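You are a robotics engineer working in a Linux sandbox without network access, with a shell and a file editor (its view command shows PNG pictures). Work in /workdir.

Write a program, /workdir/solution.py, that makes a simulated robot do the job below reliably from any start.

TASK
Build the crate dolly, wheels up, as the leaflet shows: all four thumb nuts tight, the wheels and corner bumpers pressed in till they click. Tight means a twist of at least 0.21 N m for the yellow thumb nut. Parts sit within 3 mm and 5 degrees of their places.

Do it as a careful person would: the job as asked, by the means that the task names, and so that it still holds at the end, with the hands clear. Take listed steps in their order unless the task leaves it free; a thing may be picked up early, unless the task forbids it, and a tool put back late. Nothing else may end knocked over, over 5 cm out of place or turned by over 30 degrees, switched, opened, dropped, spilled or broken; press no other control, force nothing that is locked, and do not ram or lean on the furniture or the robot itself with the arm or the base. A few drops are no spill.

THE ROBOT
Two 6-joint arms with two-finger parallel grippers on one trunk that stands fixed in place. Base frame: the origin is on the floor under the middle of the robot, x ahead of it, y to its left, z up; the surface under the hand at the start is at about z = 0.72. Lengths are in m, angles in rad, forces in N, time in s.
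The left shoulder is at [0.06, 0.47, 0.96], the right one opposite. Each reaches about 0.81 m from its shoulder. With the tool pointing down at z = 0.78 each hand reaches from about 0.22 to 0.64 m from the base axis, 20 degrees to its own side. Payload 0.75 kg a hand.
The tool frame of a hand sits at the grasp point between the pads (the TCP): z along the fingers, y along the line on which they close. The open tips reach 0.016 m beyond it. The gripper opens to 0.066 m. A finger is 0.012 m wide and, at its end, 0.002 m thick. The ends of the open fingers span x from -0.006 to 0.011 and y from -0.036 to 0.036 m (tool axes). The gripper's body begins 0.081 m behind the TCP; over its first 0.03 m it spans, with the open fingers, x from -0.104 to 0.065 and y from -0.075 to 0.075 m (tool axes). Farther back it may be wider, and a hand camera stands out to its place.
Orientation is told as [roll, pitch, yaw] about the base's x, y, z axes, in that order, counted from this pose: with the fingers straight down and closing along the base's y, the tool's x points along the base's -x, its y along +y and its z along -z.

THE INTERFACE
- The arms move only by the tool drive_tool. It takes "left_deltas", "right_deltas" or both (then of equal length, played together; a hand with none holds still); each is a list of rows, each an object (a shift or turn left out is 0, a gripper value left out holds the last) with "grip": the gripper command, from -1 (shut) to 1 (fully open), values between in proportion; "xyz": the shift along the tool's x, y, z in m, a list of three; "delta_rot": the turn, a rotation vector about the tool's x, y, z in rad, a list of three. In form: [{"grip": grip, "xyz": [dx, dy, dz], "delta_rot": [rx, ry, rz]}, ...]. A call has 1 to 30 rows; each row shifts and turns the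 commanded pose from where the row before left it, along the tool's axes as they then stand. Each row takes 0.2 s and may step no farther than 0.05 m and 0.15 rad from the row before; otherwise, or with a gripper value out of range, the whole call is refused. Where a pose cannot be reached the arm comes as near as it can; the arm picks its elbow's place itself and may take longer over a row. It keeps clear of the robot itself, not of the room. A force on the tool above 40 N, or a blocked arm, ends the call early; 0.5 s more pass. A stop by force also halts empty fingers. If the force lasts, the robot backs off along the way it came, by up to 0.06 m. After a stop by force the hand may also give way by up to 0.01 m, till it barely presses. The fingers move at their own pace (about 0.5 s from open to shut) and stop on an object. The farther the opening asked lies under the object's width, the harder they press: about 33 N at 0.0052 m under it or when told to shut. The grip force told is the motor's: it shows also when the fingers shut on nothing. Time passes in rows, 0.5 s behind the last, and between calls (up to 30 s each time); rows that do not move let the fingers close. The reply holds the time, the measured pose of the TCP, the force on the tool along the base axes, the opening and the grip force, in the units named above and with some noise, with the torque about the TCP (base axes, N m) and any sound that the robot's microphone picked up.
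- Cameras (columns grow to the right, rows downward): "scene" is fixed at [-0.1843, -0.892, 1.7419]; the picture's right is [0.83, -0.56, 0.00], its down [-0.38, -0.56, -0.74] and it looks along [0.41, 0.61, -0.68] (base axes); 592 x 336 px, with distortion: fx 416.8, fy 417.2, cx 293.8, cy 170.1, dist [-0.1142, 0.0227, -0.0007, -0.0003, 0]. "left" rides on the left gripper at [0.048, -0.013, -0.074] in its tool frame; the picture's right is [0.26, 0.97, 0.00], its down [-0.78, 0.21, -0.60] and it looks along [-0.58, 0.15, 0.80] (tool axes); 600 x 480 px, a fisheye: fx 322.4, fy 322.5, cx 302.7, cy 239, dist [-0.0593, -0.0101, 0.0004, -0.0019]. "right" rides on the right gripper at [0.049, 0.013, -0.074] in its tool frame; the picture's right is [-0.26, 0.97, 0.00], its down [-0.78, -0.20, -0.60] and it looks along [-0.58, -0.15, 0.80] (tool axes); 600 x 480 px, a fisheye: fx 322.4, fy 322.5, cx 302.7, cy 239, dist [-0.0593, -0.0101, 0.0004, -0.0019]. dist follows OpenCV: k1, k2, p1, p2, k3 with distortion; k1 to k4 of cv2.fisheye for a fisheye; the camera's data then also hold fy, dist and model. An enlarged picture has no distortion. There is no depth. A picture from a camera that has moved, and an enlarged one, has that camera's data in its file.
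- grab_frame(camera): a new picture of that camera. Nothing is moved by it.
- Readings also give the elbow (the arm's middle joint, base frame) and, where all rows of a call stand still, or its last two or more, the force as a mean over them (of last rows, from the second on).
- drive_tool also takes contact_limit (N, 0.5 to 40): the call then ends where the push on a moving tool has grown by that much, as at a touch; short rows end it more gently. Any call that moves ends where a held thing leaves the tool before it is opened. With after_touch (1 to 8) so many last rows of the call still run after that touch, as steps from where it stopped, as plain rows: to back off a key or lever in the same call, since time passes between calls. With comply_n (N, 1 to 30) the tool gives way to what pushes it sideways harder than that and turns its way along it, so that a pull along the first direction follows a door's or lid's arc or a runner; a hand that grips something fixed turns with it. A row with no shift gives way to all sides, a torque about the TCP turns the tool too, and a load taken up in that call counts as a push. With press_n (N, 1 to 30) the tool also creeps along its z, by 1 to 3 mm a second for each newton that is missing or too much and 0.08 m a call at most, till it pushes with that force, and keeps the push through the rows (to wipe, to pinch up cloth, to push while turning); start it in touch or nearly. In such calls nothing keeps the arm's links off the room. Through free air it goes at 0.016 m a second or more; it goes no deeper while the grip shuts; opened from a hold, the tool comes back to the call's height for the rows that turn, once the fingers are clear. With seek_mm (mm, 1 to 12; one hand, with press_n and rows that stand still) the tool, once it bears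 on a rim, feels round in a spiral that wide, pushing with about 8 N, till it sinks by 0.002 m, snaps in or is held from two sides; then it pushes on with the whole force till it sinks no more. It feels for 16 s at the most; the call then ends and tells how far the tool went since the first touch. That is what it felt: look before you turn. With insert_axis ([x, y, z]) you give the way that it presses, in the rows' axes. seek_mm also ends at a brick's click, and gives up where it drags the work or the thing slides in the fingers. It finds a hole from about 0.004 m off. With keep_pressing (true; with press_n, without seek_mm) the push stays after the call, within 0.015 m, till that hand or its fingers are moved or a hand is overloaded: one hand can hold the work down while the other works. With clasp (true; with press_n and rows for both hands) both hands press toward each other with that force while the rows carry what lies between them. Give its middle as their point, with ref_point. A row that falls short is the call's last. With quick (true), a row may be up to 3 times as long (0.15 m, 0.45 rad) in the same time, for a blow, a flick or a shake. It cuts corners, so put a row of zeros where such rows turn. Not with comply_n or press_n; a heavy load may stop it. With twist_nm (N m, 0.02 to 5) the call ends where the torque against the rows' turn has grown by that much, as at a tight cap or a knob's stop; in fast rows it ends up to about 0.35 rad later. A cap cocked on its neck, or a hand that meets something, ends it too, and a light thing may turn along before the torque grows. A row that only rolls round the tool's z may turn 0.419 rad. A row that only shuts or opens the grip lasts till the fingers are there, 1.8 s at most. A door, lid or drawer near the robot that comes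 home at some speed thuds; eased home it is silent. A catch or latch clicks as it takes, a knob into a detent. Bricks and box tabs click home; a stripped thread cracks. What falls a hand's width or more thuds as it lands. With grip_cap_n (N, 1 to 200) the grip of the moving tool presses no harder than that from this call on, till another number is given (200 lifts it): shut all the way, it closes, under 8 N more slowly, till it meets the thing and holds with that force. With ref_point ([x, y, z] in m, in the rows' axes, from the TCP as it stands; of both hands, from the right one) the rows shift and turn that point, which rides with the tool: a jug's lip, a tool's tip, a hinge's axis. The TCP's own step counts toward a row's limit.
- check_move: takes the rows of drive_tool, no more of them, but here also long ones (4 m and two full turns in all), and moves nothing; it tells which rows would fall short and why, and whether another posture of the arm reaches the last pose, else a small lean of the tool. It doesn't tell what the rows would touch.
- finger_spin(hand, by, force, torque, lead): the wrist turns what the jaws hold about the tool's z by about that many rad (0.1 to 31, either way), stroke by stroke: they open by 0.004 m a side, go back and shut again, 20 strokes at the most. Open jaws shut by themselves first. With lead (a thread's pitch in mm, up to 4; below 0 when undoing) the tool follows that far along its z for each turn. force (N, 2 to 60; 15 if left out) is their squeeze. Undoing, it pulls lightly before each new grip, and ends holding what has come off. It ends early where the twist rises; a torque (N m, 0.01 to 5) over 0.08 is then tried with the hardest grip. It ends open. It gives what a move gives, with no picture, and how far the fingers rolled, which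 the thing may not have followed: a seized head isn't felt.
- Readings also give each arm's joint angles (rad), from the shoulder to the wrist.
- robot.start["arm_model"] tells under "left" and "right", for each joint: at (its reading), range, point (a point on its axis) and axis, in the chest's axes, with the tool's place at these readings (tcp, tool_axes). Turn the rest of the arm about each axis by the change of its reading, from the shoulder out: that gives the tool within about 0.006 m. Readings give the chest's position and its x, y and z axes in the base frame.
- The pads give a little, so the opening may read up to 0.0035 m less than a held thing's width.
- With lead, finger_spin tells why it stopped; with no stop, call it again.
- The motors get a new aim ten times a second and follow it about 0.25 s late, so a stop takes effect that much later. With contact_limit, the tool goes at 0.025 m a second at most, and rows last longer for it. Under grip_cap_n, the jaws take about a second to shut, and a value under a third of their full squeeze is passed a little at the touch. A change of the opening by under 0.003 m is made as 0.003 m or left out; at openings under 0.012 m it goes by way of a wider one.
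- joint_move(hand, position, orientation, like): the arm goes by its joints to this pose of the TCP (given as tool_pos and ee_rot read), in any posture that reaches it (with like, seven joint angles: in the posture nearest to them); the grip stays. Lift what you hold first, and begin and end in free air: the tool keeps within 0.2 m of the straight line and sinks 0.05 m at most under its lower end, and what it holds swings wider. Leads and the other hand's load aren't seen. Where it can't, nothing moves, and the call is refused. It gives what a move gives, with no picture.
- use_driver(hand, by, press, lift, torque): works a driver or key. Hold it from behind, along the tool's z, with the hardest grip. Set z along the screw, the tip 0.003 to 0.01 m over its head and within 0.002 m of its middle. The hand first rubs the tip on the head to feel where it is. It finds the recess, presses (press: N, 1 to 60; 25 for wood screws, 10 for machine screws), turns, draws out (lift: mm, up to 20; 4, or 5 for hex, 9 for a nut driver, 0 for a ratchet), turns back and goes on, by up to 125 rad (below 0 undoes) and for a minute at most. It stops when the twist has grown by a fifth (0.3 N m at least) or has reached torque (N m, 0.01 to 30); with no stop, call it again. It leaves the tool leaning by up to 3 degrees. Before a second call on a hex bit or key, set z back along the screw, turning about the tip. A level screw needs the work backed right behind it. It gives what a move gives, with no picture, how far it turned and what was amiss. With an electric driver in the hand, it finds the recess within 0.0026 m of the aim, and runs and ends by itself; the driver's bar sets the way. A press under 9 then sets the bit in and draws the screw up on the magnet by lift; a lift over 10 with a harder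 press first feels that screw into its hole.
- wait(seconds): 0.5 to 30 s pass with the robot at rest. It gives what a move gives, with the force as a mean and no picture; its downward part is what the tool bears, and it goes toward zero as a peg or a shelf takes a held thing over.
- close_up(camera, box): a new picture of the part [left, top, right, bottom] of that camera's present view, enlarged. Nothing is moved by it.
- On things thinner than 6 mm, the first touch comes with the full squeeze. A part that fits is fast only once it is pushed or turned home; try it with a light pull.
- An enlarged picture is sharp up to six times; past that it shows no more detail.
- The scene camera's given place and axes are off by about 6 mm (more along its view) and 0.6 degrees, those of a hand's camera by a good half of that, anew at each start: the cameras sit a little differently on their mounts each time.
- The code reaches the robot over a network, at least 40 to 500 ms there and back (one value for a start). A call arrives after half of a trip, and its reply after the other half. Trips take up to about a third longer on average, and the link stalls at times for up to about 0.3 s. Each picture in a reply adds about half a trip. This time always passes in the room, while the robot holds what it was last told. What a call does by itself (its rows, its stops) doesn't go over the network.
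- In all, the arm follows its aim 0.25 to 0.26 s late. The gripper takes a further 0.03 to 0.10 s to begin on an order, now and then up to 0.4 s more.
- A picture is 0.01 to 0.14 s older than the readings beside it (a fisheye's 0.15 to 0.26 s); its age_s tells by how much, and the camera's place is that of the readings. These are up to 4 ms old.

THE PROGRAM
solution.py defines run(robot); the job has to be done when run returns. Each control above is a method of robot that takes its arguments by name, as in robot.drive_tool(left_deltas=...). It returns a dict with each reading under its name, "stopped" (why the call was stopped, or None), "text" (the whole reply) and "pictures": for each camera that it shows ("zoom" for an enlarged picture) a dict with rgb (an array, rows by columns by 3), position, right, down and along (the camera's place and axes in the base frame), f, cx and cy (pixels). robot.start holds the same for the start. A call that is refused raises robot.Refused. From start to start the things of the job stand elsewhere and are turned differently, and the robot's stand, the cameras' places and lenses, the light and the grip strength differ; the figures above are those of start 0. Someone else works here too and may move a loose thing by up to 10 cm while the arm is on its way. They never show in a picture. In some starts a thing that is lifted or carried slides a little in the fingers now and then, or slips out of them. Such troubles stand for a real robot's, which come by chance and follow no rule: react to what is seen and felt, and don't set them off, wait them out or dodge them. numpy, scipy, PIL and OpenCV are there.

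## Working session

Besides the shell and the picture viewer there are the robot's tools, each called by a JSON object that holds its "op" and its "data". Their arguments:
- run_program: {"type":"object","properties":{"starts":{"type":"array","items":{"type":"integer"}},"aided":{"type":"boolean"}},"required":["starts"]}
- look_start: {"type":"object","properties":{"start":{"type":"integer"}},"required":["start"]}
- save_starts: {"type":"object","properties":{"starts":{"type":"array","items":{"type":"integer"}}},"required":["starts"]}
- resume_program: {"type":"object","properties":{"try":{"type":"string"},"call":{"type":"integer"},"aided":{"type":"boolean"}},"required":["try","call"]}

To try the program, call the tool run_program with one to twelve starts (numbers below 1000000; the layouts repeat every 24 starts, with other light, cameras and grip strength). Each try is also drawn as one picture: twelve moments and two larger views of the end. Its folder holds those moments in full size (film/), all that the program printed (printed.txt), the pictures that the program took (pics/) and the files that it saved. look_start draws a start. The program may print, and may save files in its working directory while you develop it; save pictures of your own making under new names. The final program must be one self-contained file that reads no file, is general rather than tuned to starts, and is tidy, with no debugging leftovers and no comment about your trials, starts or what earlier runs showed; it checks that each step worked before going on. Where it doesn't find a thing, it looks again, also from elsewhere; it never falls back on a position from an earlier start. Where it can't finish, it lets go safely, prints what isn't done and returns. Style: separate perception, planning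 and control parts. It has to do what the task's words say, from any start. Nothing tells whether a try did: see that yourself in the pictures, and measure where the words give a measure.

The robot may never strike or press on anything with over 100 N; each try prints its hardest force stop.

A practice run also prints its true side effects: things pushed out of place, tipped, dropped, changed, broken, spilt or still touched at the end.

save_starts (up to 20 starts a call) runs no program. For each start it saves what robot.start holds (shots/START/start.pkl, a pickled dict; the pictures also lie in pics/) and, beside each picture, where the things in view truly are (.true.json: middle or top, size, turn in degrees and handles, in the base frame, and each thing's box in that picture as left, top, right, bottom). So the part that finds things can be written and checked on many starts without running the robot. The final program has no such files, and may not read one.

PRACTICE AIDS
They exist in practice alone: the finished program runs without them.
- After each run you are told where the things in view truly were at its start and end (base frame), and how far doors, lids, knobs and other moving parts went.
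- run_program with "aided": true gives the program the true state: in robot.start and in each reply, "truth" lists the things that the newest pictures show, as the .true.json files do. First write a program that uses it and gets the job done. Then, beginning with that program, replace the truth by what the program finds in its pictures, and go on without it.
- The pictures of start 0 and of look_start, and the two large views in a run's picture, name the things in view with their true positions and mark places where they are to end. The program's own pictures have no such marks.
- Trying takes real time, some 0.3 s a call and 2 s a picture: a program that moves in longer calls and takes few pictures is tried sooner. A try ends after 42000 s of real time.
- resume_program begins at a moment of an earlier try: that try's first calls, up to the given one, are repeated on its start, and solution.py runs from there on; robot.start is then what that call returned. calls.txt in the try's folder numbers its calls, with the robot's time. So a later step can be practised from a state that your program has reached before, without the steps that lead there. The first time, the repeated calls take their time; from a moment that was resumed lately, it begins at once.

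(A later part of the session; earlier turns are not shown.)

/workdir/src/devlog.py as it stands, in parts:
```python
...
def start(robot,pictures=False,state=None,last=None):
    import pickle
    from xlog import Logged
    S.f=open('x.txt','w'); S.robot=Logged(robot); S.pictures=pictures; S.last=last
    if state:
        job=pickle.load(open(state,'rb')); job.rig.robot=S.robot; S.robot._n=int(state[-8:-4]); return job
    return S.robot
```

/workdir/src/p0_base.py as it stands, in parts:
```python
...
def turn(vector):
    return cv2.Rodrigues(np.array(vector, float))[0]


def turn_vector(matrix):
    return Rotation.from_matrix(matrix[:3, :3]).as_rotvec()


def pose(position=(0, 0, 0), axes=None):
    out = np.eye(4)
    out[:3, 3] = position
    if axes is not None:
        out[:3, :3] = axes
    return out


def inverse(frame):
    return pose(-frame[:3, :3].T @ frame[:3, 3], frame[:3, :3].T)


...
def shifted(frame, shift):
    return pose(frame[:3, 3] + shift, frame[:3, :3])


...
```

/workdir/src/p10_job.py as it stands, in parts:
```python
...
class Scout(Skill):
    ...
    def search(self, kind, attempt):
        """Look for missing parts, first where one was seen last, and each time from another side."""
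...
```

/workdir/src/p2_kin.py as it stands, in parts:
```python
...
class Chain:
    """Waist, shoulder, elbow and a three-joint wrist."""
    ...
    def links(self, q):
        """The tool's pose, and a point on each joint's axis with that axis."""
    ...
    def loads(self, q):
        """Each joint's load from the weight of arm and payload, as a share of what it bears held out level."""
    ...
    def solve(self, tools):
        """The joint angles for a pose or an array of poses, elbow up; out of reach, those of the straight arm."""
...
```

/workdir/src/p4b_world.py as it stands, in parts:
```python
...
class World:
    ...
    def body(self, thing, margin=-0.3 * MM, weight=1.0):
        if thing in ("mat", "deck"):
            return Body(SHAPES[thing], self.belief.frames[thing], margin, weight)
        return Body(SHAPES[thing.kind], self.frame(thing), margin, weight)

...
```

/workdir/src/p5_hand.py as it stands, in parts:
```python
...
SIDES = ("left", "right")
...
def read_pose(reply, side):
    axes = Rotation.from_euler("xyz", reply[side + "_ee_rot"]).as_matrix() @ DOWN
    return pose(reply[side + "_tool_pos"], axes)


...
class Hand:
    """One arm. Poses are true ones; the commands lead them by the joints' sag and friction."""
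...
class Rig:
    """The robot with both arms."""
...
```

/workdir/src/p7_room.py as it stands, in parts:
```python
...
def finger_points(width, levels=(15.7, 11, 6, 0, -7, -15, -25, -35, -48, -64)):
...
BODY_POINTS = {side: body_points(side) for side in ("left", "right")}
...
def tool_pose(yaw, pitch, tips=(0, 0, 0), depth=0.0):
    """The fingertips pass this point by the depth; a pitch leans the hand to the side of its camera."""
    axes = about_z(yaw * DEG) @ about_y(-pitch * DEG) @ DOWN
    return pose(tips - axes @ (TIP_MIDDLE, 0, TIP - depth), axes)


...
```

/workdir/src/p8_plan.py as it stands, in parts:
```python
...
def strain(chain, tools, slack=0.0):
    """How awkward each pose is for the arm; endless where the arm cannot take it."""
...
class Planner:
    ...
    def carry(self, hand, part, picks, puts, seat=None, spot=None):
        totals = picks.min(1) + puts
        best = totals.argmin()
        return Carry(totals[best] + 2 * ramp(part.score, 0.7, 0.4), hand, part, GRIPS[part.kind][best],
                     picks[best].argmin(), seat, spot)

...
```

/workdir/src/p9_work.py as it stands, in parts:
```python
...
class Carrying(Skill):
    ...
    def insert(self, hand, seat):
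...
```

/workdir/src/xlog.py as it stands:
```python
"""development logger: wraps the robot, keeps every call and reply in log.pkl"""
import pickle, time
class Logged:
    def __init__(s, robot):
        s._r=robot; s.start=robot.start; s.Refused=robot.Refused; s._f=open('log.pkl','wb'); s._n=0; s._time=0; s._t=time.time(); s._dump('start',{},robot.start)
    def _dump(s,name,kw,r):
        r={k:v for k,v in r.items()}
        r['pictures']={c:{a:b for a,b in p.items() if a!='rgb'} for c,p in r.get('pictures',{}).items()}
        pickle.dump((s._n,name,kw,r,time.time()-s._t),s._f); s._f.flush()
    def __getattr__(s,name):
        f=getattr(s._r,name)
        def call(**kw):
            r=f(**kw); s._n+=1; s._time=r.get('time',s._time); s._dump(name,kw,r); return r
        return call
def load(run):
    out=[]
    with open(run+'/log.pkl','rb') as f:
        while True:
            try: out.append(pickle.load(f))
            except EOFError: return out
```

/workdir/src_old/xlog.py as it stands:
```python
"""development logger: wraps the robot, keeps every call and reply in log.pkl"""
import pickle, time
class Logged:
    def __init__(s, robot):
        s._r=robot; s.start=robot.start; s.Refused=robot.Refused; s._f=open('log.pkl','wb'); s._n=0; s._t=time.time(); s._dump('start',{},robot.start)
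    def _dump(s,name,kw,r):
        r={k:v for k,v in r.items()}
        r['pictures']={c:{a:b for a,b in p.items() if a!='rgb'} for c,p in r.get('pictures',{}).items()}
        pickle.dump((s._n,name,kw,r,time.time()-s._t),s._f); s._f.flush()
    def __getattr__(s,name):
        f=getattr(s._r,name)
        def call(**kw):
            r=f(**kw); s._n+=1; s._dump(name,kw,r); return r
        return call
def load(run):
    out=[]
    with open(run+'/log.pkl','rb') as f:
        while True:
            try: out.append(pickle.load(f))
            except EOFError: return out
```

```bash
cd /workdir && python3 - <<'EOF'
import sys,numpy as np
sys.path.insert(0,'src')
from xlog import load
np.set_printoptions(precision=3,suppress=True,linewidth=200)
L=load('runs/018_start1')
for n in (450,451,452,453,454,455):
    _,name,kw,r,t=L[n]
    if name=='drive_tool': print(n,str(kw)[:260],r['right_joint angles'],r['right_tool_pos'], [l for l in r['text'].split('\n') if 'reach' in l or 'allow' in l])
print(L[0][3]['arm_model']['right'].keys(), L[0][3]['arm_model']['right']['range'])
EOF
cat > solution.py <<'EOF'
import sys, time, pickle
sys.path.insert(0, '/workdir/src')
from p8_plan import *
def run(robot):
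    rig = Rig(robot); out = []; t0 = time.time()
    rnd = np.random.default_rng(int(robot.start['left_tool_pos'][0]*1e4))
    def probe(hand, tools):
        rows, at = [], hand.command
        for t in tools:
            s = inverse(at) @ t; at = t
            rows.append({"xyz": s[:3, 3].tolist(), "delta_rot": turn_vector(s).tolist()})
        try: r = robot.check_move(**{hand.side + '_deltas': rows})
        except robot.Refused as e: r = {'text': 'REFUSED ' + str(e)}
        out.append((hand.side, tools, {k: v for k, v in r.items() if k != 'pictures'}))
    hand = rig.hands['right']
    while time.time() - t0 < 150 and len(out) < 260:
        y = rnd.uniform(-0.3, -0.05); z = rnd.uniform(0.72, 0.80)
        yaw, pitch = (rnd.choice([0, 90, -90, 45]), 0) if len(out) < 30 else (rnd.uniform(-120, 120), rnd.uniform(-25, 55))
        if len(out) < 30: z = rnd.uniform(0.70, 0.87)
        a = tool_pose(yaw, pitch, (0.40, y, z))
        if strain(hand.chain, a[None])[0] == np.inf: continue
        probe(hand, [tool_pose(0, 0, (0.40, y, 0.85)), a, shifted(a, -0.28 * EX)])
    pickle.dump(out, open('probe.pkl', 'wb'))
    print(len(out), time.time() - t0, out[0][2])
EOF
```

```text
450 {'right_deltas': [{'grip': -1.0}]} [0.92, 1.103, 0.0, 0.712, 0.017, 1.304, -2.436] [0.4151, 0.001, 0.7698] ["right joints allow a turn about the tool's z of: [5.411, -0.524]"]
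451 {'right_deltas': [{'xyz': [-0.0033073789133816756, 0.0032000677894731336, 0.006408528836300387], 'delta_rot': [-0.011132752390061503, -0.01117107762560941, 0.1024877813416618]}, {'xyz': [0.002148693503551291, -0.0029589674943326823, -0.0031414835832740406], 'd [0.922, 1.105, 0.0, 0.71, 0.014, 1.302, -2.182] [0.4154, 0.0017, 0.7697] ["right joints allow a turn about the tool's z of: [5.061, -0.873]"]
452 {'right_deltas': [{'xyz': [0.00010052670214277803, -0.00011042741877281825, -0.00018292985428702835], 'delta_rot': [-0.0002468013368781418, -0.0009279202589502467, 0.10049085833686114]}, {}]} [0.922, 1.105, 0.0, 0.71, 0.014, 1.302, -2.089] [0.4152, 0.0019, 0.7697] ["right joints allow a turn about the tool's z of: [5.061, -0.873]"]
453 {'right_deltas': [{'grip': 0.2727272727272727}]} [0.922, 1.105, 0.0, 0.71, 0.012, 1.304, -2.087] [0.4154, 0.0018, 0.7698] ['right hand out of reach, approached as far as the arm can: row 1 (row 1: the arm is stretched; short by 0.0 m and 0.052 rad)', "right joints allow a turn about the tool's z of: [5.061, -0.873]"]
455 {'right_deltas': [{'xyz': [0.0028380104454442945, -0.0075378278492223005, -0.02889495807248932], 'delta_rot': [0.03331311956718947, 0.019447818176267534, -0.016120927920864104]}, {'xyz': [-0.00016303482823354365, -0.0006666671798983281, -0.007162484351330489], [0.927, 1.035, 0.0, 0.712, 0.007, 1.337, -2.126] [0.4163, 0.0062, 0.8094] ["right joints allow a turn about the tool's z of: [5.061, -0.873]"]
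dict_keys(['at', 'range', 'point', 'axis', 'slides', 'tcp', 'tool_axes']) [[-3.05433, 3.05433], [-1.81514, 1.22173], [0.0, 0.0], [0.03491, 3.10669], [-3.05433, 3.05433], [-1.8326, 2.19911], [-3.05433, 3.05433]]
```

{"op": "run_program", "data": {"starts": [0]}}

```text
start 0: the program ran to its end; ended at 39 s after 260 calls; force stops 0; side effects: none; picture: runs/019_start0/film.png
truly, at the start (base frame, m): dolly brace middle [0.307, 0.142, 0.74], turned -90.0 degrees; dolly brace middle [0.307, -0.202, 0.74], turned -90.0 degrees; wheel fork middle [0.415, 0.228, 0.747], turned -90.0 degrees; wheel fork middle [0.542, 0.228, 0.747], turned -90.0 degrees; wheel fork middle [0.415, -0.288, 0.747], turned -90.0 degrees; wheel fork middle [0.542, -0.288, 0.747], turned -90.0 degrees; yellow thumb nut middle [0.249, 0.135, 0.728], turned 79.0 degrees; dolly wheel middle [0.541, 0.473, 0.739], turned 72.0 degrees; corner bumper middle [0.436, 0.355, 0.736], turned -78.0 degrees; yellow thumb nut middle [0.456, 0.426, 0.728], turned 94.0 degrees; dolly wheel middle [0.61, 0.34, 0.745], turned -20.0 degrees; corner bumper middle [0.547, 0.363, 0.736], turned -90.0 degrees; yellow thumb nut middle [0.377, -0.355, 0.734], turned -90.0 degrees; dolly wheel middle [0.457, -0.358, 0.751], turned -90.0 degrees; corner bumper middle [0.395, -0.44, 0.736], turned 124.0 degrees; yellow thumb nut middle [0.295, -0.425, 0.734], turned 109.0 degrees
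truly, at the end (base frame, m): dolly brace middle [0.307, 0.142, 0.74], turned -90.0 degrees; dolly brace middle [0.307, -0.202, 0.74], turned -90.0 degrees; wheel fork middle [0.415, 0.228, 0.747], turned -90.0 degrees; wheel fork middle [0.542, 0.228, 0.747], turned -90.0 degrees; wheel fork middle [0.415, -0.288, 0.747], turned -90.0 degrees; wheel fork middle [0.542, -0.288, 0.747], turned -90.0 degrees; yellow thumb nut middle [0.249, 0.135, 0.728], turned 79.0 degrees; dolly wheel middle [0.541, 0.473, 0.739], turned 72.0 degrees; corner bumper middle [0.436, 0.355, 0.736], turned -78.0 degrees; yellow thumb nut middle [0.456, 0.426, 0.728], turned 94.0 degrees; dolly wheel middle [0.61, 0.34, 0.745], turned -20.0 degrees; corner bumper middle [0.547, 0.363, 0.736], turned -90.0 degrees; yellow thumb nut middle [0.377, -0.355, 0.734], turned -90.0 degrees; dolly wheel middle [0.457, -0.358, 0.751], turned -90.0 degrees; corner bumper middle [0.395, -0.44, 0.736], turned 124.0 degrees; yellow thumb nut middle [0.295, -0.425, 0.734], turned 109.0 degrees
260 67.70539116859436 {'stopped': None, 'text': "right hand would fall short: row 3 (row 3: the arm would meet the robot's body; short by 0.099 m and 0.0 rad; no clear posture reaches the last pose from here)", 'right hand would fall short': "row 3 (row 3: the arm would meet the robot's body; short by 0.099 m and 0.0 rad; no clear posture reaches the last pose from here)"}
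```

```bash
cd /workdir && cat > tmp/t_body.py <<'EOF'
import sys,re,pickle,collections,numpy as np
sys.path.insert(0,'/workdir/src')
from p8_plan import *
np.set_printoptions(precision=0,suppress=True,linewidth=200)
out=pickle.load(open('/workdir/runs/019_start0/probe.pkl','rb'))
ch=Chain((0.06,-0.47,0.96))
C=collections.Counter(); D=[]
for side,tools,r in out:
    t=r['text']; C[re.sub(r'[\d.]+','#',t)[:130]]+=1
    m=re.search(r"fall short: row 3 \(row 3: the arm would meet the robot's body; short by ([\d.]+) m and ([\d.]+)",t)
    if m:
        T=shifted(tools[2],float(m[1])*EX); D.append((T,float(m[2])))
for k,v in C.most_common(): print(v,k)
pts=np.vstack([finger_points(.066),BODY_POINTS['right']])
for T,a in D[:60]:
    P=carry(T,pts); q=ch.solve(T); _,pp,_=ch.links(q)
    low=[P[P[:,2]<h,0].min()*1000 if (P[:,2]<h).any() else 999 for h in (.78,.80,.82,.835,.85,.88,.92,2)]
    print(T[:3,3]*1000,'a',a,'z',T[:3,2]*100,'x',T[:3,0]*100,'minx below',np.array(low),'wrist',pp[3]*1000)
pickle.dump(D,open('/workdir/tmp/body.pkl','wb'))
EOF
python3 tmp/t_body.py
```

```text
246 right hand would fall short: row # (row #: the arm would meet the robot's body; short by # m and # rad; no clear posture reaches t
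8 right hand would fall short: row # (row #: joint # at its end (# is at the shoulder); short by # m and # rad; no clear posture rea
6 every row is in reach
[ 219. -108.  825.] a 0.0 z [   0.    0. -100.] x [  -0. -100.    0.] minx below [999. 999. 180. 175. 171. 158. 144. 144.] wrist [ 219. -108. 1025.]
[ 239. -222.  750.] a 0.0 z [   0.    0. -100.] x [-71. -71.   0.] minx below [188. 175. 171. 171. 171. 171. 171. 171.] wrist [ 239. -222.  949.]
[ 213. -150.  840.] a 0.0 z [   0.    0. -100.] x [ -0. 100.   0.] minx below [999. 999. 999. 174. 169. 157. 138. 138.] wrist [ 213. -150. 1040.]
[ 209. -214.  839.] a 0.0 z [   0.    0. -100.] x [-71. -71.   0.] minx below [999. 999. 999. 172. 167. 154. 141. 141.] wrist [ 209. -214. 1039.]
[ 241. -165.  722.] a 0.0 z [   0.    0. -100.] x [-71. -71.   0.] minx below [177. 173. 173. 173. 173. 173. 173. 173.] wrist [ 241. -165.  922.]
[240. -64. 740.] a 0.0 z [   0.    0. -100.] x [-100.    0.    0.] minx below [219. 211. 175. 175. 175. 175. 175. 175.] wrist [240. -64. 939.]
[252. -58. 746.] a 0.0 z [   0.    0. -100.] x [ -0. 100.   0.] minx below [200. 191. 177. 177. 177. 177. 177. 177.] wrist [252. -58. 945.]
[ 202. -178.  772.] a 0.0 z [   0.    0. -100.] x [-100.    0.    0.] minx below [187. 183. 181. 173. 137. 137. 137. 137.] wrist [ 202. -178.  972.]
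[ 233. -293.  780.] a 0.0 z [   0.    0. -100.] x [ -0. 100.   0.] minx below [194. 185. 177. 172. 166. 158. 158. 158.] wrist [ 233. -293.  980.]
[224. -75. 816.] a 0.0 z [   0.    0. -100.] x [  -0. -100.    0.] minx below [999. 189. 183. 176. 172. 157. 149. 149.] wrist [ 224.  -75. 1015.]
[ 231. -241.  786.] a 0.0 z [   0.    0. -100.] x [  -0. -100.    0.] minx below [192. 187. 179. 170. 164. 156. 156. 156.] wrist [ 231. -241.  986.]
[ 230. -257.  798.] a 0.0 z [   0.    0. -100.] x [  -0. -100.    0.] minx below [999. 189. 182. 174. 169. 155. 155. 155.] wrist [ 230. -257.  997.]
[237. -52. 737.] a 0.0 z [   0.    0. -100.] x [-71. -71.   0.] minx below [182. 173. 169. 169. 169. 169. 169. 169.] wrist [237. -52. 937.]
[ 251. -118.  739.] a 0.0 z [   0.    0. -100.] x [ -0. 100.   0.] minx below [195. 190. 176. 176. 176. 176. 176. 176.] wrist [ 251. -118.  939.]
[ 240. -105.  736.] a 0.0 z [   0.    0. -100.] x [-100.    0.    0.] minx below [219. 211. 175. 175. 175. 175. 175. 175.] wrist [ 240. -105.  936.]
[ 230. -101.  792.] a 0.0 z [   0.    0. -100.] x [-71. -71.   0.] minx below [198. 188. 179. 175. 166. 162. 162. 162.] wrist [ 230. -101.  991.]
[ 249. -242.  731.] a 0.0 z [   0.    0. -100.] x [ -0. 100.   0.] minx below [188. 182. 174. 174. 174. 174. 174. 174.] wrist [ 249. -242.  930.]
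[ 216. -108.  831.] a 0.0 z [   0.    0. -100.] x [ -0. 100.   0.] minx below [999. 999. 181. 175. 168. 155. 141. 141.] wrist [ 216. -108. 1031.]
[ 239. -120.  741.] a 0.0 z [   0.    0. -100.] x [-71. -71.   0.] minx below [184. 175. 171. 171. 171. 171. 171. 171.] wrist [ 239. -120.  941.]
[231. -47. 800.] a 0.0 z [   0.    0. -100.] x [  -0. -100.    0.] minx below [999. 190. 183. 175. 170. 156. 156. 156.] wrist [231. -47. 999.]
[ 238. -184.  765.] a 0.0 z [   0.    0. -100.] x [-71. -71.   0.] minx below [196. 187. 174. 170. 170. 170. 170. 170.] wrist [ 238. -184.  965.]
[ 231. -244.  785.] a 0.0 z [   0.    0. -100.] x [  -0. -100.    0.] minx below [192. 183. 175. 170. 164. 156. 156. 156.] wrist [ 231. -244.  985.]
[ 240. -155.  757.] a 0.0 z [   0.    0. -100.] x [-71. -71.   0.] minx below [194. 185. 176. 172. 172. 172. 172. 172.] wrist [ 240. -155.  956.]
[ 222. -123.  810.] a 0.0 z [   0.    0. -100.] x [-71. -71.   0.] minx below [999. 188. 180. 176. 167. 154. 154. 154.] wrist [ 222. -123. 1010.]
[ 232. -152.  795.] a 0.0 z [ -5. -14. -99.] x [ 34.  93. -15.] minx below [199. 191. 184. 175. 170. 159. 159. 159.] wrist [ 242. -124.  992.]
[ 240. -235.  771.] a 0.0 z [ 16.  -3. -99.] x [-97.  20. -16.] minx below [216. 208. 192. 166. 166. 163. 163. 163.] wrist [ 208. -229.  968.]
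[224. -87. 812.] a 0.0 z [   5.   -8. -100.] x [-56.  83.  -9.] minx below [999. 188. 178. 169. 164. 149. 148. 148.] wrist [ 214.  -72. 1010.]
[ 235. -268.  809.] a 0.0 z [ 11.  20. -97.] x [46. 86. 23.] minx below [999. 203. 191. 180. 173. 152. 149. 149.] wrist [ 213. -309. 1003.]
[ 232. -217.  780.] a 0.0 z [  -3.   -3. -100.] x [-75. -66.   4.] minx below [197. 189. 181. 172. 168. 168. 168. 168.] wrist [ 238. -211.  979.]
[ 253. -180.  750.] a 0.0 z [ 18.   9. -98.] x [-87. -44. -20.] minx below [203. 191. 171. 167. 167. 167. 167. 167.] wrist [ 216. -198.  945.]
[ 241. -154.  782.] a 0.0 z [ 16. -13. -98.] x [-76.  61. -20.] minx below [205. 196. 185. 173. 167. 167. 167. 167.] wrist [ 210. -128.  978.]
[ 228. -127.  767.] a 0.017 z [-18. -50. -85.] x [ 28.  80. -53.] minx below [186. 180. 173. 170. 164. 164. 164. 164.] wrist [264. -27. 936.]
[239. -75. 761.] a 0.0 z [   2.    3. -100.] x [-48. -87.  -4.] minx below [189. 179. 171. 164. 164. 164. 164. 164.] wrist [235. -82. 961.]
[ 259. -207.  763.] a 0.0 z [ 42. -16. -89.] x [-83.  32. -45.] minx below [214. 174. 166. 166. 166. 166. 154. 131.] wrist [ 175. -175.  941.]
[ 276. -112.  772.] a 0.0 z [ 63.  -5. -78.] x [-77.   6. -63.] minx below [241. 180. 168. 168. 168. 140. 121. 105.] wrist [ 150. -101.  926.]
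[ 223. -246.  779.] a 0.0 z [  -6.    3. -100.] x [-89.  44.   7.] minx below [193. 188. 182. 173. 171. 170. 170. 170.] wrist [ 235. -252.  978.]
[ 236. -279.  779.] a 0.0 z [ -7.  14. -99.] x [ 45. -88. -16.] minx below [197. 190. 180. 175. 168. 165. 165. 165.] wrist [ 251. -307.  976.]
[ 203. -145.  815.] a 0.0 z [ 12.   2. -99.] x [-97. -21. -12.] minx below [999. 188. 181. 175. 167. 126. 124. 124.] wrist [ 180. -150. 1013.]
[266. -61. 806.] a 0.0 z [ 71. -35. -61.] x [-55.  27. -79.] minx below [999. 179. 165. 165. 162. 124.  79.  79.] wrist [124.  10. 928.]
[252. -83. 750.] a 0.0 z [   0.    3. -100.] x [  3. 100.   3.] minx below [199. 190. 176. 176. 176. 176. 176. 176.] wrist [252. -89. 949.]
[ 246. -144.  781.] a 0.0 z [ 15.  18. -97.] x [-63. -74. -24.] minx below [206. 196. 184. 174. 167. 164. 164. 164.] wrist [ 215. -180.  975.]
[263. -97. 742.] a 0.0 z [ 20. -32. -93.] x [-49.  79. -38.] minx below [188. 179. 178. 173. 173. 173. 173. 173.] wrist [223. -32. 927.]
[ 221. -148.  799.] a 0.0 z [ 19.  -7. -98.] x [-92.  35. -20.] minx below [999. 194. 180. 175. 164. 144. 144. 143.] wrist [ 183. -134.  995.]
[257. -81. 749.] a 0.0 z [  4. -38. -92.] x [ 11. -92.  38.] minx below [197. 184. 177. 176. 176. 176. 176. 176.] wrist [248.  -5. 934.]
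[ 222. -226.  815.] a 0.0 z [ -4. -14. -99.] x [-26. -95.  14.] minx below [999. 186. 178. 172. 168. 157. 148. 148.] wrist [ 230. -199. 1012.]
[ 228. -186.  803.] a 0.0 z [ -4. -38. -93.] x [ 10.  92. -38.] minx below [999. 188. 179. 175. 169. 154. 154. 154.] wrist [ 236. -111.  988.]
[ 244. -177.  750.] a 0.0 z [-12. -65. -75.] x [ 13.  74. -66.] minx below [189. 180. 176. 176. 176. 176. 176. 176.] wrist [267. -48. 900.]
[ 216. -109.  789.] a 0.0 z [-26. -23. -94.] x [-71. -62.  34.] minx below [182. 179. 175. 173. 167. 167. 167. 167.] wrist [267. -64. 977.]
[ 267. -138.  751.] a 0.0 z [ 20. -64. -74.] x [-22.  70. -67.] minx below [183. 178. 172. 172. 172. 172. 172. 172.] wrist [226. -10. 899.]
[ 226. -291.  802.] a 0.0 z [-12.  42. -90.] x [ 25. -86. -44.] minx below [999. 187. 181. 175. 171. 157. 157. 157.] wrist [ 250. -375.  981.]
[ 238. -237.  770.] a 0.0 z [  -3.   -9. -100.] x [33. 94. -9.] minx below [193. 185. 178. 174. 163. 163. 163. 163.] wrist [ 244. -220.  969.]
[ 251. -112.  773.] a 0.0 z [ -0.  77. -63.] x [  0. -63. -77.] minx below [195. 184. 176. 176. 176. 176. 176. 176.] wrist [ 252. -266.  900.]
[232. -86. 790.] a 0.0 z [ 21.  -9. -97.] x [-90.  37. -23.] minx below [211. 200. 185. 173. 158. 154. 154. 148.] wrist [190. -69. 985.]
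[ 271. -212.  799.] a 0.0 z [ 53.  -0. -85.] x [-84.   1. -53.] minx below [999. 254. 234. 177. 167. 167. 165. 118.] wrist [ 164. -211.  968.]
[ 231. -240.  784.] a 0.0 z [   9.    5. -100.] x [-88. -47. -10.] minx below [203. 193. 183. 173. 155. 154. 154. 154.] wrist [ 214. -249.  983.]
[251. -95. 743.] a 0.0 z [ -1.  18. -98.] x [  8. -98. -18.] minx below [195. 189. 176. 176. 176. 176. 176. 176.] wrist [ 254. -130.  939.]
[215. -81. 787.] a 0.0 z [-29.  29. -91.] x [-64.  64.  41.] minx below [179. 176. 173. 172. 167. 167. 167. 167.] wrist [ 273. -139.  969.]
[ 222. -198.  779.] a 0.0 z [-28.  50. -82.] x [ 40. -72. -57.] minx below [185. 180. 176. 173. 168. 168. 168. 168.] wrist [ 278. -298.  943.]
[ 275. -295.  762.] a 0.0 z [ 37. -43. -82.] x [-54.  62. -57.] minx below [208. 185. 184. 174. 174. 174. 167. 157.] wrist [ 200. -210.  926.]
[ 229. -280.  809.] a 0.0 z [ -3. -63. -78.] x [  4.  78. -63.] minx below [999. 190. 179. 170. 165. 156. 156. 156.] wrist [ 235. -154.  964.]
```

```bash
cd /workdir; cat > tmp/t_lag.py <<'EOF'
import sys,pickle,numpy as np
sys.path.insert(0,'/workdir/src')
from p8_plan import *
from xlog import load
np.set_printoptions(precision=1,suppress=True,linewidth=200)
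def series(run,side,upto=10**9):
    L=load(run); st=L[0][3]
    ch=Chain(np.array(st["chest position"])+st["arm_model"][side]["point"][1])
    cmd=read_pose(st,side); out=[]; q=ch.solve(cmd)
    for n,name,kw,r,t in L[1:upto]:
        if name=='joint_move' and kw['hand']==side:
            cmd=pose(kw['position'],Rotation.from_euler('xyz',kw['orientation']).as_matrix()@DOWN); continue
        if name!='drive_tool' or side+'_deltas' not in kw: continue
        path=[]
        for row in kw[side+'_deltas']:
            cmd=cmd@pose(row.get('xyz',(0,0,0)),turn(row.get('delta_rot',(0,0,0)))); path.append(ch.solve(cmd))
        m=read_pose(r,side); q1=ch.solve(m)
        bad=bool(r['stopped']) or 'out of reach' in r['text'] or 'press_n' in kw
        out.append(dict(n=n,path=np.array(path),q0=q,q=q1,c=path[-1],F=np.array(r[side+'_contact_force']),T=np.array(r[side+'_torque']),bad=bad,z=m[2,3],load=ch.loads(q1),rows=kw[side+'_deltas'],w=r[side+'_width'],sq=r[side+'_finger_force']))
        q=q1
        if r['stopped'] or 'out of reach' in r['text']: cmd=m
    return ch,out
if __name__=='__main__':
  for run,upto in (('018_start0',755),('018_start1',450),('018_start3',400)):
    for side in SIDES:
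        ch,S=series('/workdir/runs/'+run,side,upto)
        S=[s for s in S if len(s['path'])>=6 and s['z']>0.785 and not s['bad'] and np.abs(s['q']-s['q0'])[:5].max()>0.15]
        print(run,side,len(S))
        for j in range(6):
            # way by last motion of the command
            res=[]
            for s in S:
                p=s['path'][:,j]; d=np.diff(p); d=d[np.abs(d)>1e-5]
                if len(d)<2 or abs(d[-2:].sum())<0.02 or d[-1]*d[-2]<0: continue
                w=np.sign(d[-1]); sag=Hand.SAG[0]+Hand.SAG[1]*s['load']; band=Hand.BAND[0]+Hand.BAND[1]*np.abs(s['load'])
                res.append((w,(s['c']-s['q']-sag-band*w)[j]*1000))
            res=np.array(res).reshape(-1,2)
            print('   j',j,*['%+d: n %2d mean %5.1f sd %4.1f |'%(w,(res[:,0]==w).sum(),res[res[:,0]==w,1].mean(),res[res[:,0]==w,1].std()) for w in (-1,1) if (res[:,0]==w).any()])
EOF
python3 tmp/t_lag.py
```

```text
018_start0 left 25
   j 0 -1: n  8 mean   1.2 sd  4.3 | +1: n 12 mean  -3.4 sd  5.9 |
   j 1 -1: n 10 mean   7.8 sd  8.5 | +1: n 10 mean  13.5 sd  3.1 |
   j 2 -1: n  9 mean   3.1 sd  5.4 | +1: n 11 mean   5.8 sd 10.6 |
   j 3 -1: n  1 mean   6.4 sd  0.0 | +1: n  1 mean  15.2 sd  0.0 |
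   j 4 -1: n  6 mean  -3.6 sd  4.4 | +1: n 12 mean  -3.5 sd 13.9 |
   j 5 -1: n  9 mean  -6.1 sd  6.9 | +1: n  9 mean  -9.2 sd  8.3 |
018_start0 right 33
   j 0 -1: n 11 mean  -0.6 sd  6.1 | +1: n 16 mean  -0.9 sd  2.8 |
   j 1 -1: n  9 mean  12.6 sd  9.9 | +1: n 20 mean  15.7 sd 10.5 |
   j 2 -1: n 19 mean   7.3 sd  8.5 | +1: n  6 mean  14.2 sd 13.1 |
   j 3 -1: n  1 mean   5.5 sd  0.0 | +1: n  4 mean  -3.3 sd 14.5 |
   j 4 -1: n  9 mean -10.0 sd 15.3 | +1: n 16 mean  -7.5 sd  6.9 |
   j 5 -1: n 14 mean  -0.9 sd  6.4 | +1: n 12 mean   0.3 sd  4.8 |
018_start1 left 19
   j 0 -1: n  7 mean   1.6 sd  1.2 | +1: n  9 mean  -8.9 sd  5.0 |
   j 1 -1: n  7 mean  15.6 sd  5.4 | +1: n 11 mean  17.2 sd  3.4 |
   j 2 -1: n  8 mean   0.5 sd  3.2 | +1: n  8 mean   0.1 sd  7.8 |
   j 3 -1: n  1 mean   8.0 sd  0.0 | +1: n  1 mean  23.6 sd  0.0 |
   j 4 -1: n  5 mean   2.8 sd  5.1 | +1: n 10 mean   7.7 sd  5.9 |
   j 5 -1: n  5 mean  -3.4 sd  4.8 | +1: n  9 mean -14.9 sd 10.1 |
018_start1 right 24
   j 0 -1: n  8 mean   1.0 sd  2.6 | +1: n 11 mean  -0.2 sd  2.6 |
   j 1 -1: n  7 mean   9.3 sd  3.6 | +1: n 15 mean  10.6 sd  5.1 |
   j 2 -1: n 15 mean   6.9 sd  9.3 | +1: n  6 mean   7.9 sd  7.0 |
   j 3 -1: n  1 mean  -6.8 sd  0.0 | +1: n  2 mean   6.6 sd  9.0 |
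   j 4 -1: n  4 mean  -5.0 sd  2.3 | +1: n 13 mean  -5.4 sd 13.4 |
   j 5 -1: n 12 mean  -2.6 sd  4.6 | +1: n  8 mean   0.6 sd  4.4 |
018_start3 left 12
   j 0 -1: n  5 mean   1.2 sd  2.2 | +1: n  5 mean  -4.3 sd  8.5 |
   j 1 -1: n  3 mean  15.1 sd  4.1 | +1: n  8 mean  11.3 sd  3.5 |
   j 2 -1: n  8 mean   5.8 sd  5.4 | +1: n  3 mean   5.7 sd  1.8 |
   j 3 -1: n  1 mean  -3.1 sd  0.0 | +1: n  1 mean  24.0 sd  0.0 |
   j 4 -1: n  2 mean  -1.0 sd  1.8 | +1: n  5 mean   1.3 sd  9.3 |
   j 5 -1: n  3 mean  -6.5 sd  3.9 | +1: n  5 mean  -5.0 sd  8.7 |
018_start3 right 15
   j 0 -1: n  9 mean   0.8 sd  3.4 | +1: n  4 mean  -3.0 sd  1.9 |
   j 1 -1: n  3 mean  10.6 sd  1.9 | +1: n  9 mean  11.3 sd  4.1 |
   j 2 -1: n  8 mean  10.2 sd  8.0 | +1: n  5 mean   6.6 sd  4.3 |
   j 3 -1: n  2 mean  -1.7 sd  5.7 | +1: n  1 mean   7.6 sd  0.0 |
   j 4 -1: n  3 mean  -1.3 sd  5.3 | +1: n  7 mean  -2.6 sd  6.0 |
   j 5 -1: n  7 mean   0.1 sd  7.4 | +1: n  5 mean   1.3 sd  4.3 |
```

```bash
cd /workdir && cat > tmp/t_lag2.py <<'EOF'
import sys
sys.path.insert(0,'/workdir/tmp')
from t_lag import *
np.set_printoptions(precision=0,suppress=True,linewidth=200)
ch,S=series('/workdir/runs/'+sys.argv[1],sys.argv[2],int(sys.argv[4]))
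prev=None
for s in S:
    if s['n']>=int(sys.argv[3]):
        g='G' if 'grip' in s['rows'][0] else ' '
        f=lambda v:' '.join('%4d'%round(x*1000) for x in v)
        print(s['n'],g,'%2d'%len(s['rows']),'dcmd',f(s['c']-prev['c']) if prev else '','| dq',f(s['q']-s['q0']),'| lag',f(s['c']-s['q']),'| L %.2f'%s['load'][1],'BAD' if s['bad'] else '')
    prev=s
EOF
python3 tmp/t_lag2.py 018_start0 right 1 125
```

```text
2   11 dcmd  | dq  263  453 -386   -8  -94  -65 | lag    2    6   -9    4    0   -3 | L 0.69 
4    9 dcmd  268 -280  437   -7 -166  120 | dq  267 -259  427  -13 -165  117 | lag    2  -15    1    9   -1    0 | L 0.54 
6   11 dcmd -456 -362  499    7 -124 -235 | dq -444 -367  492    9 -122 -221 | lag  -11   -9    7    7   -3  -14 | L 0.31 
8   12 dcmd -771  -52   64   -2   -2 -417 | dq -772  -75   88   19   -7 -434 | lag  -10   14  -17  -15    3    3 | L 0.27 
10   10 dcmd  121  464 -600  -12  137   81 | dq  106  472 -608  -12  136   72 | lag    5    7   -9  -15    4   12 | L 0.56 
12   11 dcmd  499  -13   22   -4   -6  264 | dq  502  -12   17  -12    0  271 | lag    2    6   -3   -7   -3    5 | L 0.55 
14   11 dcmd  -93  454 -774    6  312  -49 | dq  -90  458 -775    1  311  -49 | lag   -1    2   -3   -2   -2    5 | L 0.79 
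16   11 dcmd -362   -5   12    3   -5 -184 | dq -362   -8   23    6  -12 -178 | lag   -1    5  -14   -5    5   -1 | L 0.79 
18   15 dcmd   22 -1018 1155   -9 -129  -44 | dq   16 -1001 1133   -6 -129  -45 | lag    5  -13    8   -8    5    0 | L 0.26 
35 G  1 dcmd    0    0    0    0    0    0 | dq    4   -7    8    0    0   -5 | lag    0   -6    0   -8    4    5 | L 0.26 
37   16 dcmd  969  679 -215  -29 -471 -573 | dq  966  669 -209  -45 -465 -559 | lag    3    4   -5    8   -1   -9 | L 0.54 
39    4 dcmd  -16   70   16   42  -75  -45 | dq  -10   66    5   36  -74  -43 | lag   -3    9    7   14   -3  -11 | L 0.56 
41    2 dcmd   -1   14  -15   13  -11  -10 | dq   -3   19   -7   14   -7  -16 | lag   -1    4   -1   13   -6   -5 | L 0.56 
42    2 dcmd    5  -29   14    3   -2   12 | dq    0   -7    4    4   -5   10 | lag    3  -18    9   11   -3   -3 | L 0.56 
43    2 dcmd    2   29    0    1    3  -12 | dq   -1    2    4    3    1   -8 | lag    6    8    5    9    0   -7 | L 0.56 
44    5 dcmd    1   34  -12   -3  -35    0 | dq    4   41   -6   -8  -30    2 | lag    3    1   -1   15   -5   -9 | L 0.57 
45    2 dcmd   -7  -28   11    5   -1   -1 | dq   -1   -6   -1    3   -1    3 | lag   -3  -20   10   17   -6  -13 | L 0.57 
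46    2 dcmd   -1    7    2    2   -1   -2 | dq   -1    0    5    1   -6   -2 | lag   -3  -14    6   18    0  -14 | L 0.57 
47 G  1 dcmd    0    0    0    0    0    0 | dq    0   -1    1    4    0   -2 | lag   -2  -13    5   14    0  -12 | L 0.57 
48    5 dcmd    0  -88   -7    1   87    1 | dq   -2  -74   -1    3   88   -1 | lag   -1  -27   -1   12   -2  -10 | L 0.55 
49   15 dcmd   65  565 -1142  -16  593   76 | dq   60  554 -1159  -12  602   66 | lag    5  -16   16    8  -11    0 | L 0.86 
51    3 dcmd    2   14   14   -4  -31    6 | dq    4   11    1   -7  -24    6 | lag    3  -13   28   12  -18    0 | L 0.86 
53    2 dcmd   -4    3   10   11  -11    0 | dq    0    3   13    9  -15    3 | lag   -1  -13   25   14  -14   -3 | L 0.86 
54    2 dcmd   -3  -27    4   -8   -1  -12 | dq   -1    1    9   -4   -6   -9 | lag   -3  -41   20   10   -9   -6 | L 0.86 
55    2 dcmd    0   -2   -8    4    6   12 | dq    0   -1   -5    0   11    4 | lag   -3  -42   17   14  -13    2 | L 0.86 
56    2 dcmd    0   -1    8    4   -6    1 | dq   -1    1   -3    1   -1    2 | lag   -3  -44   28   16  -18    0 | L 0.86 
57    6 dcmd    1   43    7    0  -22    0 | dq   -2   10   11    9  -27   -1 | lag    1  -11   23    7  -13    1 | L 0.86 
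58    5 dcmd    0   12    2    0  -14   -1 | dq    0    9    6   -1  -13   -3 | lag    1   -8   19    9  -13    4 | L 0.86 
59    5 dcmd    0   12    1    0  -13    0 | dq    0   13   -2    0  -11    0 | lag    1  -10   22    9  -15    4 | L 0.86 
60    5 dcmd    0   13   -1    0  -13    0 | dq    0    8    2    0   -9    0 | lag    1   -5   20    9  -19    3 | L 0.86 
62    1 dcmd   -2  -39    8    8    6  -10 | dq    0   -5    9    0   -8    0 | lag   -1  -39   19   17   -5   -6 | L 0.86 
63 G  1 dcmd    0    0    0    0    0    0 | dq    0   -6    6    2    1   -1 | lag   -1  -33   13   15   -6   -6 | L 0.86 
64    6 dcmd   -2  -65  -11    1   63   -2 | dq   -1  -61   -3    2   65    1 | lag   -3  -38    5   14   -8   -9 | L 0.86 
66 G  1 dcmd    0    0    0    0    0    0 | dq    0   -3   -3    2    0    0 | lag   -3  -35    8   13   -9   -9 | L 0.86 
67   10 dcmd  235   15   71  211 -439  118 | dq  228  -18   84  207 -434  110 | lag    4   -1   -5   16  -14   -1 | L 0.87 
69    4 dcmd   -9   63  -26   28  -28  -31 | dq   -8   61  -22   30  -37  -37 | lag    2    1   -9   14   -6    4 | L 0.88 
71    2 dcmd    8   13  -10    1    1    9 | dq    3   17  -15    0   -1   15 | lag    7   -3   -5   16   -4   -1 | L 0.89 
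72    2 dcmd    1    0   -1    0    3   -5 | dq    2    0    0   -1   -1    2 | lag    7   -4   -5   16   -1   -8 | L 0.89 
73    2 dcmd    1   -5   -1    0    3   -3 | dq    1    1   -3    1    5   -7 | lag    6  -10   -3   15   -2   -4 | L 0.89 
74    4 dcmd    0   27   -2    5  -24   -6 | dq    1   22   -5    4  -17   -7 | lag    5   -5    0   16  -10   -3 | L 0.89 
75    2 dcmd   -5  -18   25   -1   -1    3 | dq   -1    0   12    0   -5    0 | lag    0  -24   13   15   -5   -1 | L 0.89 
76    2 dcmd   -2  -19  -24    0    6    2 | dq   -1   -2  -16   -6   12    8 | lag   -1  -41    5   20  -11   -8 | L 0.89 
77 G  1 dcmd    0    0    0    0    0    0 | dq   -2   -3    1    4    1   -4 | lag    1  -39    3   17  -12   -3 | L 0.89 
78    5 dcmd   -2  -56    9  -18   56   18 | dq   -1  -38    0  -21   64   16 | lag    1  -57   12   20  -20   -2 | L 0.88 
79   15 dcmd -516  148 -303  139  323 -500 | dq -517   95 -287  144  307 -498 | lag    1   -4   -4   15   -4   -4 | L 0.91 
81    3 dcmd    4   22   25   -7  -22   -9 | dq    3   23    5   -1  -14  -10 | lag    2   -5   16    9  -12   -3 | L 0.91 
83    2 dcmd    0    8  -25   -3   -4    3 | dq    0   20  -31   -3    7    2 | lag    3  -17   22    9  -23   -1 | L 0.92 
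84    2 dcmd    0  -39   21   -1   -7    1 | dq    0   -2    5   -4   -7    8 | lag    3  -55   38   12  -23   -8 | L 0.92 
85    2 dcmd    0   -5    9    7   -3   -2 | dq    1   -7   19    6   -8   -4 | lag    2  -53   28   13  -18   -6 | L 0.91 
86    2 dcmd   -1   -2   -8   -6    6   -1 | dq    1   -3    3   -8   -3    3 | lag   -1  -52   16   15   -9  -10 | L 0.91 
87    2 dcmd   -2    0  -11    5    6   -2 | dq    0   -3   -7   -1    8    1 | lag   -3  -50   12   21  -11  -13 | L 0.91 
88    2 dcmd   -1   35   16    3  -11   -3 | dq   -3    1   -1   11   -4  -13 | lag   -1  -16   29   12  -18   -3 | L 0.91 
89    8 dcmd    3   19    6   -3  -17   -3 | dq    0   15    6   -2  -14   -7 | lag    2  -11   28   11  -20    1 | L 0.91 
90    5 dcmd    0   12    0    5  -12   -5 | dq    1   17   -1    1  -16    2 | lag    1  -16   29   15  -16   -7 | L 0.91 
91    5 dcmd    0   13   -7    2  -11   -5 | dq   -2   18  -12    3    1   -5 | lag    3  -22   34   14  -28   -7 | L 0.92 
92    5 dcmd    0   13  -13    2  -11   -5 | dq    1    5   -1   -1  -14   -2 | lag    2  -14   23   18  -24   -9 | L 0.92 
94    1 dcmd    3  -41   -2    0    6    2 | dq    0    0   -1    0    1    0 | lag    5  -55   21   18  -19   -7 | L 0.92 
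95 G  1 dcmd    0    0    0    0    0    0 | dq    3   -8   -2    2   -4    0 | lag    2  -47   23   16  -15   -7 | L 0.92 
96    7 dcmd    2  -58  -20  -15   65   28 | dq    1  -54  -29   -8   74   26 | lag    3  -51   32    9  -24   -6 | L 0.92 
98 G  1 dcmd    0    0    0    0    0    0 | dq   -1   -4    1    2   -2   -1 | lag    4  -48   31    7  -22   -4 | L 0.92 
99   20 dcmd  -78 -767 1445 -482 -505 1709 | dq  -69 -796 1462 -478 -521 1710 | lag   -5  -19   14    4   -6   -5 | L 0.52 
101    5 dcmd   12  102   -5  -23 -101   12 | dq    4   82    7  -20  -98    8 | lag    2    0    2    1   -8    0 | L 0.54 
103    2 dcmd   -1   13   -4   -3   -9    0 | dq    1   12   -3   -3   -8   -1 | lag    1    1    0    0   -9    1 | L 0.54 
104    2 dcmd   -4    2   -3   -2    2    2 | dq    0    3   -4  -15   -2   11 | lag   -3    0    2   14   -5   -9 | L 0.55 
105    5 dcmd   -3   34    1    3  -35    5 | dq   -1   31   -2    7  -30    3 | lag   -5    2    4   10  -10   -6 | L 0.55 
106    2 dcmd   -1    1    9   -7    0   -1 | dq    0    1    3   -9  -10    4 | lag   -6    2    9   13    1  -11 | L 0.55 
107    2 dcmd    0    1   -9    5    5   -2 | dq    0    0    1    6    1    1 | lag   -6    3    0   13    4  -14 | L 0.55 
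108 G  1 dcmd    0    0    0    0    0    0 | dq   -3    0   -1   10    2  -16 | lag   -4    3    1    2    2    1 | L 0.55 
109    5 dcmd   -2 -109   -6   28   85  -33 | dq   -1  -83   -2   28   88  -32 | lag   -5  -22   -4    2   -1    1 | L 0.53 
110   20 dcmd  -10  589 -1219  244  709 -1700 | dq   -9  580 -1239  240  722 -1693 | lag   -5  -13   16    6  -14   -7 | L 0.86 
112    4 dcmd   -3   12   56   -6  -51    2 | dq   -5    3   58   -3  -57   -4 | lag   -3   -4   15    3   -8   -1 | L 0.86 
114    2 dcmd    2    6  -11    1   -6   -2 | dq    0   11   -5   -1    1    0 | lag   -2   -8    9    4  -15   -2 | L 0.86 
115    2 dcmd    2  -35   10   -1   -4    1 | dq    0   -1    0   -2   -8    2 | lag    0  -42   18    6  -11   -3 | L 0.86 
116    6 dcmd    2   46    9    3  -20   -7 | dq   -2   12    6    2  -12   -8 | lag    5   -7   21    6  -19   -3 | L 0.86 
117    5 dcmd    1   10    4    2  -14   -2 | dq    2    9    4   -1  -20    1 | lag    4   -6   21    9  -14   -6 | L 0.86 
118    5 dcmd    0   11    3    1  -14   -2 | dq    0    8   -1    2   -6   -1 | lag    4   -3   25    8  -23   -7 | L 0.86 
120    1 dcmd   -1  -42   -3    1   10    0 | dq    1   -2    4   -1    0    1 | lag    2  -43   19   10  -12   -8 | L 0.86 
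121 G  1 dcmd    0    0    0    0    0    0 | dq    1   -6    3    6   -3   -3 | lag    1  -37   16    4   -9   -5 | L 0.86 
122    6 dcmd    2  -52  -34    0   75   13 | dq    2  -57   -9   -1   59   11 | lag    0  -32   -9    5    7   -3 | L 0.86 
```

```bash
cd /workdir && cat > tmp/t_lag3.py <<'EOF'
import sys
sys.path.insert(0,'/workdir/tmp')
from t_lag import *
np.set_printoptions(precision=1,suppress=True,linewidth=200)
R={j:[] for j in range(6)}
for k,(run,upto) in enumerate((('018_start0',755),('018_start1',450),('018_start3',300))):
  for side in SIDES:
    ch,S=series('/workdir/runs/'+run,side,upto)
    for s in S:
        if s['bad'] or s['sq']>5 and s['w']<0.03 or 'grip' in s['rows'][0]: continue
        if s['z']<0.775 : continue
        T,pp,ax=ch.links(s['q'])
        off=[(np.cross(T[:3,i],-EZ)*ax).sum(1) for i in (0,1)]
        for j in range(6):
            d=s['q'][j]-s['q0'][j]; p=s['path'][:,j]; dd=np.diff(np.r_[s['q0'][j],p]); dd=dd[np.abs(dd)>1e-5]
            if abs(d)<0.03 or np.sign(dd[-1])!=np.sign(d) or len(dd)<2 or np.sign(dd[-2])!=np.sign(d): continue
            R[j].append((k*2+(side=='right'),np.sign(d),s['load'][j],off[0][j],off[1][j]*(1 if side=='right' else -1),abs(dd[-1]),(s['c']-s['q'])[j]*1000,len(s['rows'])>7))
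for j in range(6):
    A=np.array(R[j]); g,w,L,ox,oy,v,y,long=A.T
    sag=Hand.SAG[0,j]+Hand.SAG[1,j]*L; band=Hand.BAND[0,j]+Hand.BAND[1,j]*abs(L); old=y-1000*(sag+band*w)
    print('j',j,len(A),'old rms %.1f'%np.sqrt((old**2).mean()),'per arm',np.array([old[g==i].mean() for i in range(6) if (g==i).any()]))
    for name,X in (('1 L w w|L|',[1+0*w,L,w,w*abs(L)]),('+ox oy',[1+0*w,L,w,w*abs(L),ox,oy]),('+speed',[1+0*w,L,w,w*abs(L),ox,oy,w*v/.1,w*long])):
        X=np.array(X).T; c=np.linalg.lstsq(X,y,rcond=None)[0]; r=y-X@c
        print('    ',name,c,'rms %.1f'%r.std(),'within arm %.1f'%np.sqrt(np.mean([(r[g==i]-r[g==i].mean()).var() for i in range(6) if (g==i).sum()>2])))
EOF
python3 tmp/t_lag3.py
```

```text
j 0 113 old rms 5.1 per arm [-1.8 -0.3 -4.   0.4 -1.3 -0.3]
     1 L w w|L| [-1.   0.   0.5  0. ] rms 4.8 within arm 4.7
     +ox oy [-1.   0.   0.5  0.   0.   0. ] rms 4.8 within arm 4.7
     +speed [-1.   0.   3.8  0.   0.   0.  -4.4 -1.2] rms 4.5 within arm 4.5
j 1 196 old rms 13.4 per arm [10.5 12.7 16.6  8.2 11.3  9.6]
     1 L w w|L| [ 17.3 -39.6  10.6   7.2] rms 6.8 within arm 6.3
     +ox oy [ 18.  -39.1   9.7   8.5   1.6   2.6] rms 6.7 within arm 6.3
     +speed [ 17.  -37.   13.    5.3   1.5   2.3   1.2  -3.3] rms 6.6 within arm 6.2
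j 2 118 old rms 14.5 per arm [ 6.9 15.4 -0.2  9.2  8.7  9.6]
     1 L w w|L| [-8.3 14.2 12.5 -8. ] rms 11.4 within arm 9.7
     +ox oy [ 12.8 -12.3  30.4 -32.8   5.   -4.4] rms 10.6 within arm 9.1
     +speed [ 18.6 -22.   34.2 -34.4   5.2  -4.8  -4.6  -0.1] rms 10.5 within arm 9.0
j 3 46 old rms 11.1 per arm [ 7.3  1.8 14.3  4.1  5.7 -1.8]
     1 L w w|L| [  4.  -21.    0.5   9. ] rms 9.7 within arm 8.5
     +ox oy [  5.2 -19.7  -1.8  38.6  -1.5   9.2] rms 7.8 within arm 7.7
     +speed [  5.5 -24.1   1.6  31.   -1.5   9.3   7.1  -4.3] rms 7.7 within arm 7.5
j 4 187 old rms 12.7 per arm [ -6.2 -10.9   4.4  -6.2  -1.4  -8.8]
     1 L w w|L| [-5.1  5.2  1.3  6.5] rms 10.9 within arm 9.5
     +ox oy [-7.9  3.   1.2  7.7 -4.6 -0.7] rms 10.7 within arm 9.3
     +speed [-8.2  5.  -0.8  6.9 -4.  -0.1 12.2 -1.4] rms 10.6 within arm 9.3
j 5 208 old rms 7.3 per arm [-5.2 -2.4 -7.8 -2.5 -5.   0.8]
     1 L w w|L| [-3.5  0.   1.6  0. ] rms 6.4 within arm 6.9
     +ox oy [-3.8  0.   1.6  0.  51.5  6.4] rms 6.3 within arm 6.7
     +speed [-3.7  0.   1.3  0.  51.8  6.3  0.5 -0. ] rms 6.3 within arm 6.7
```

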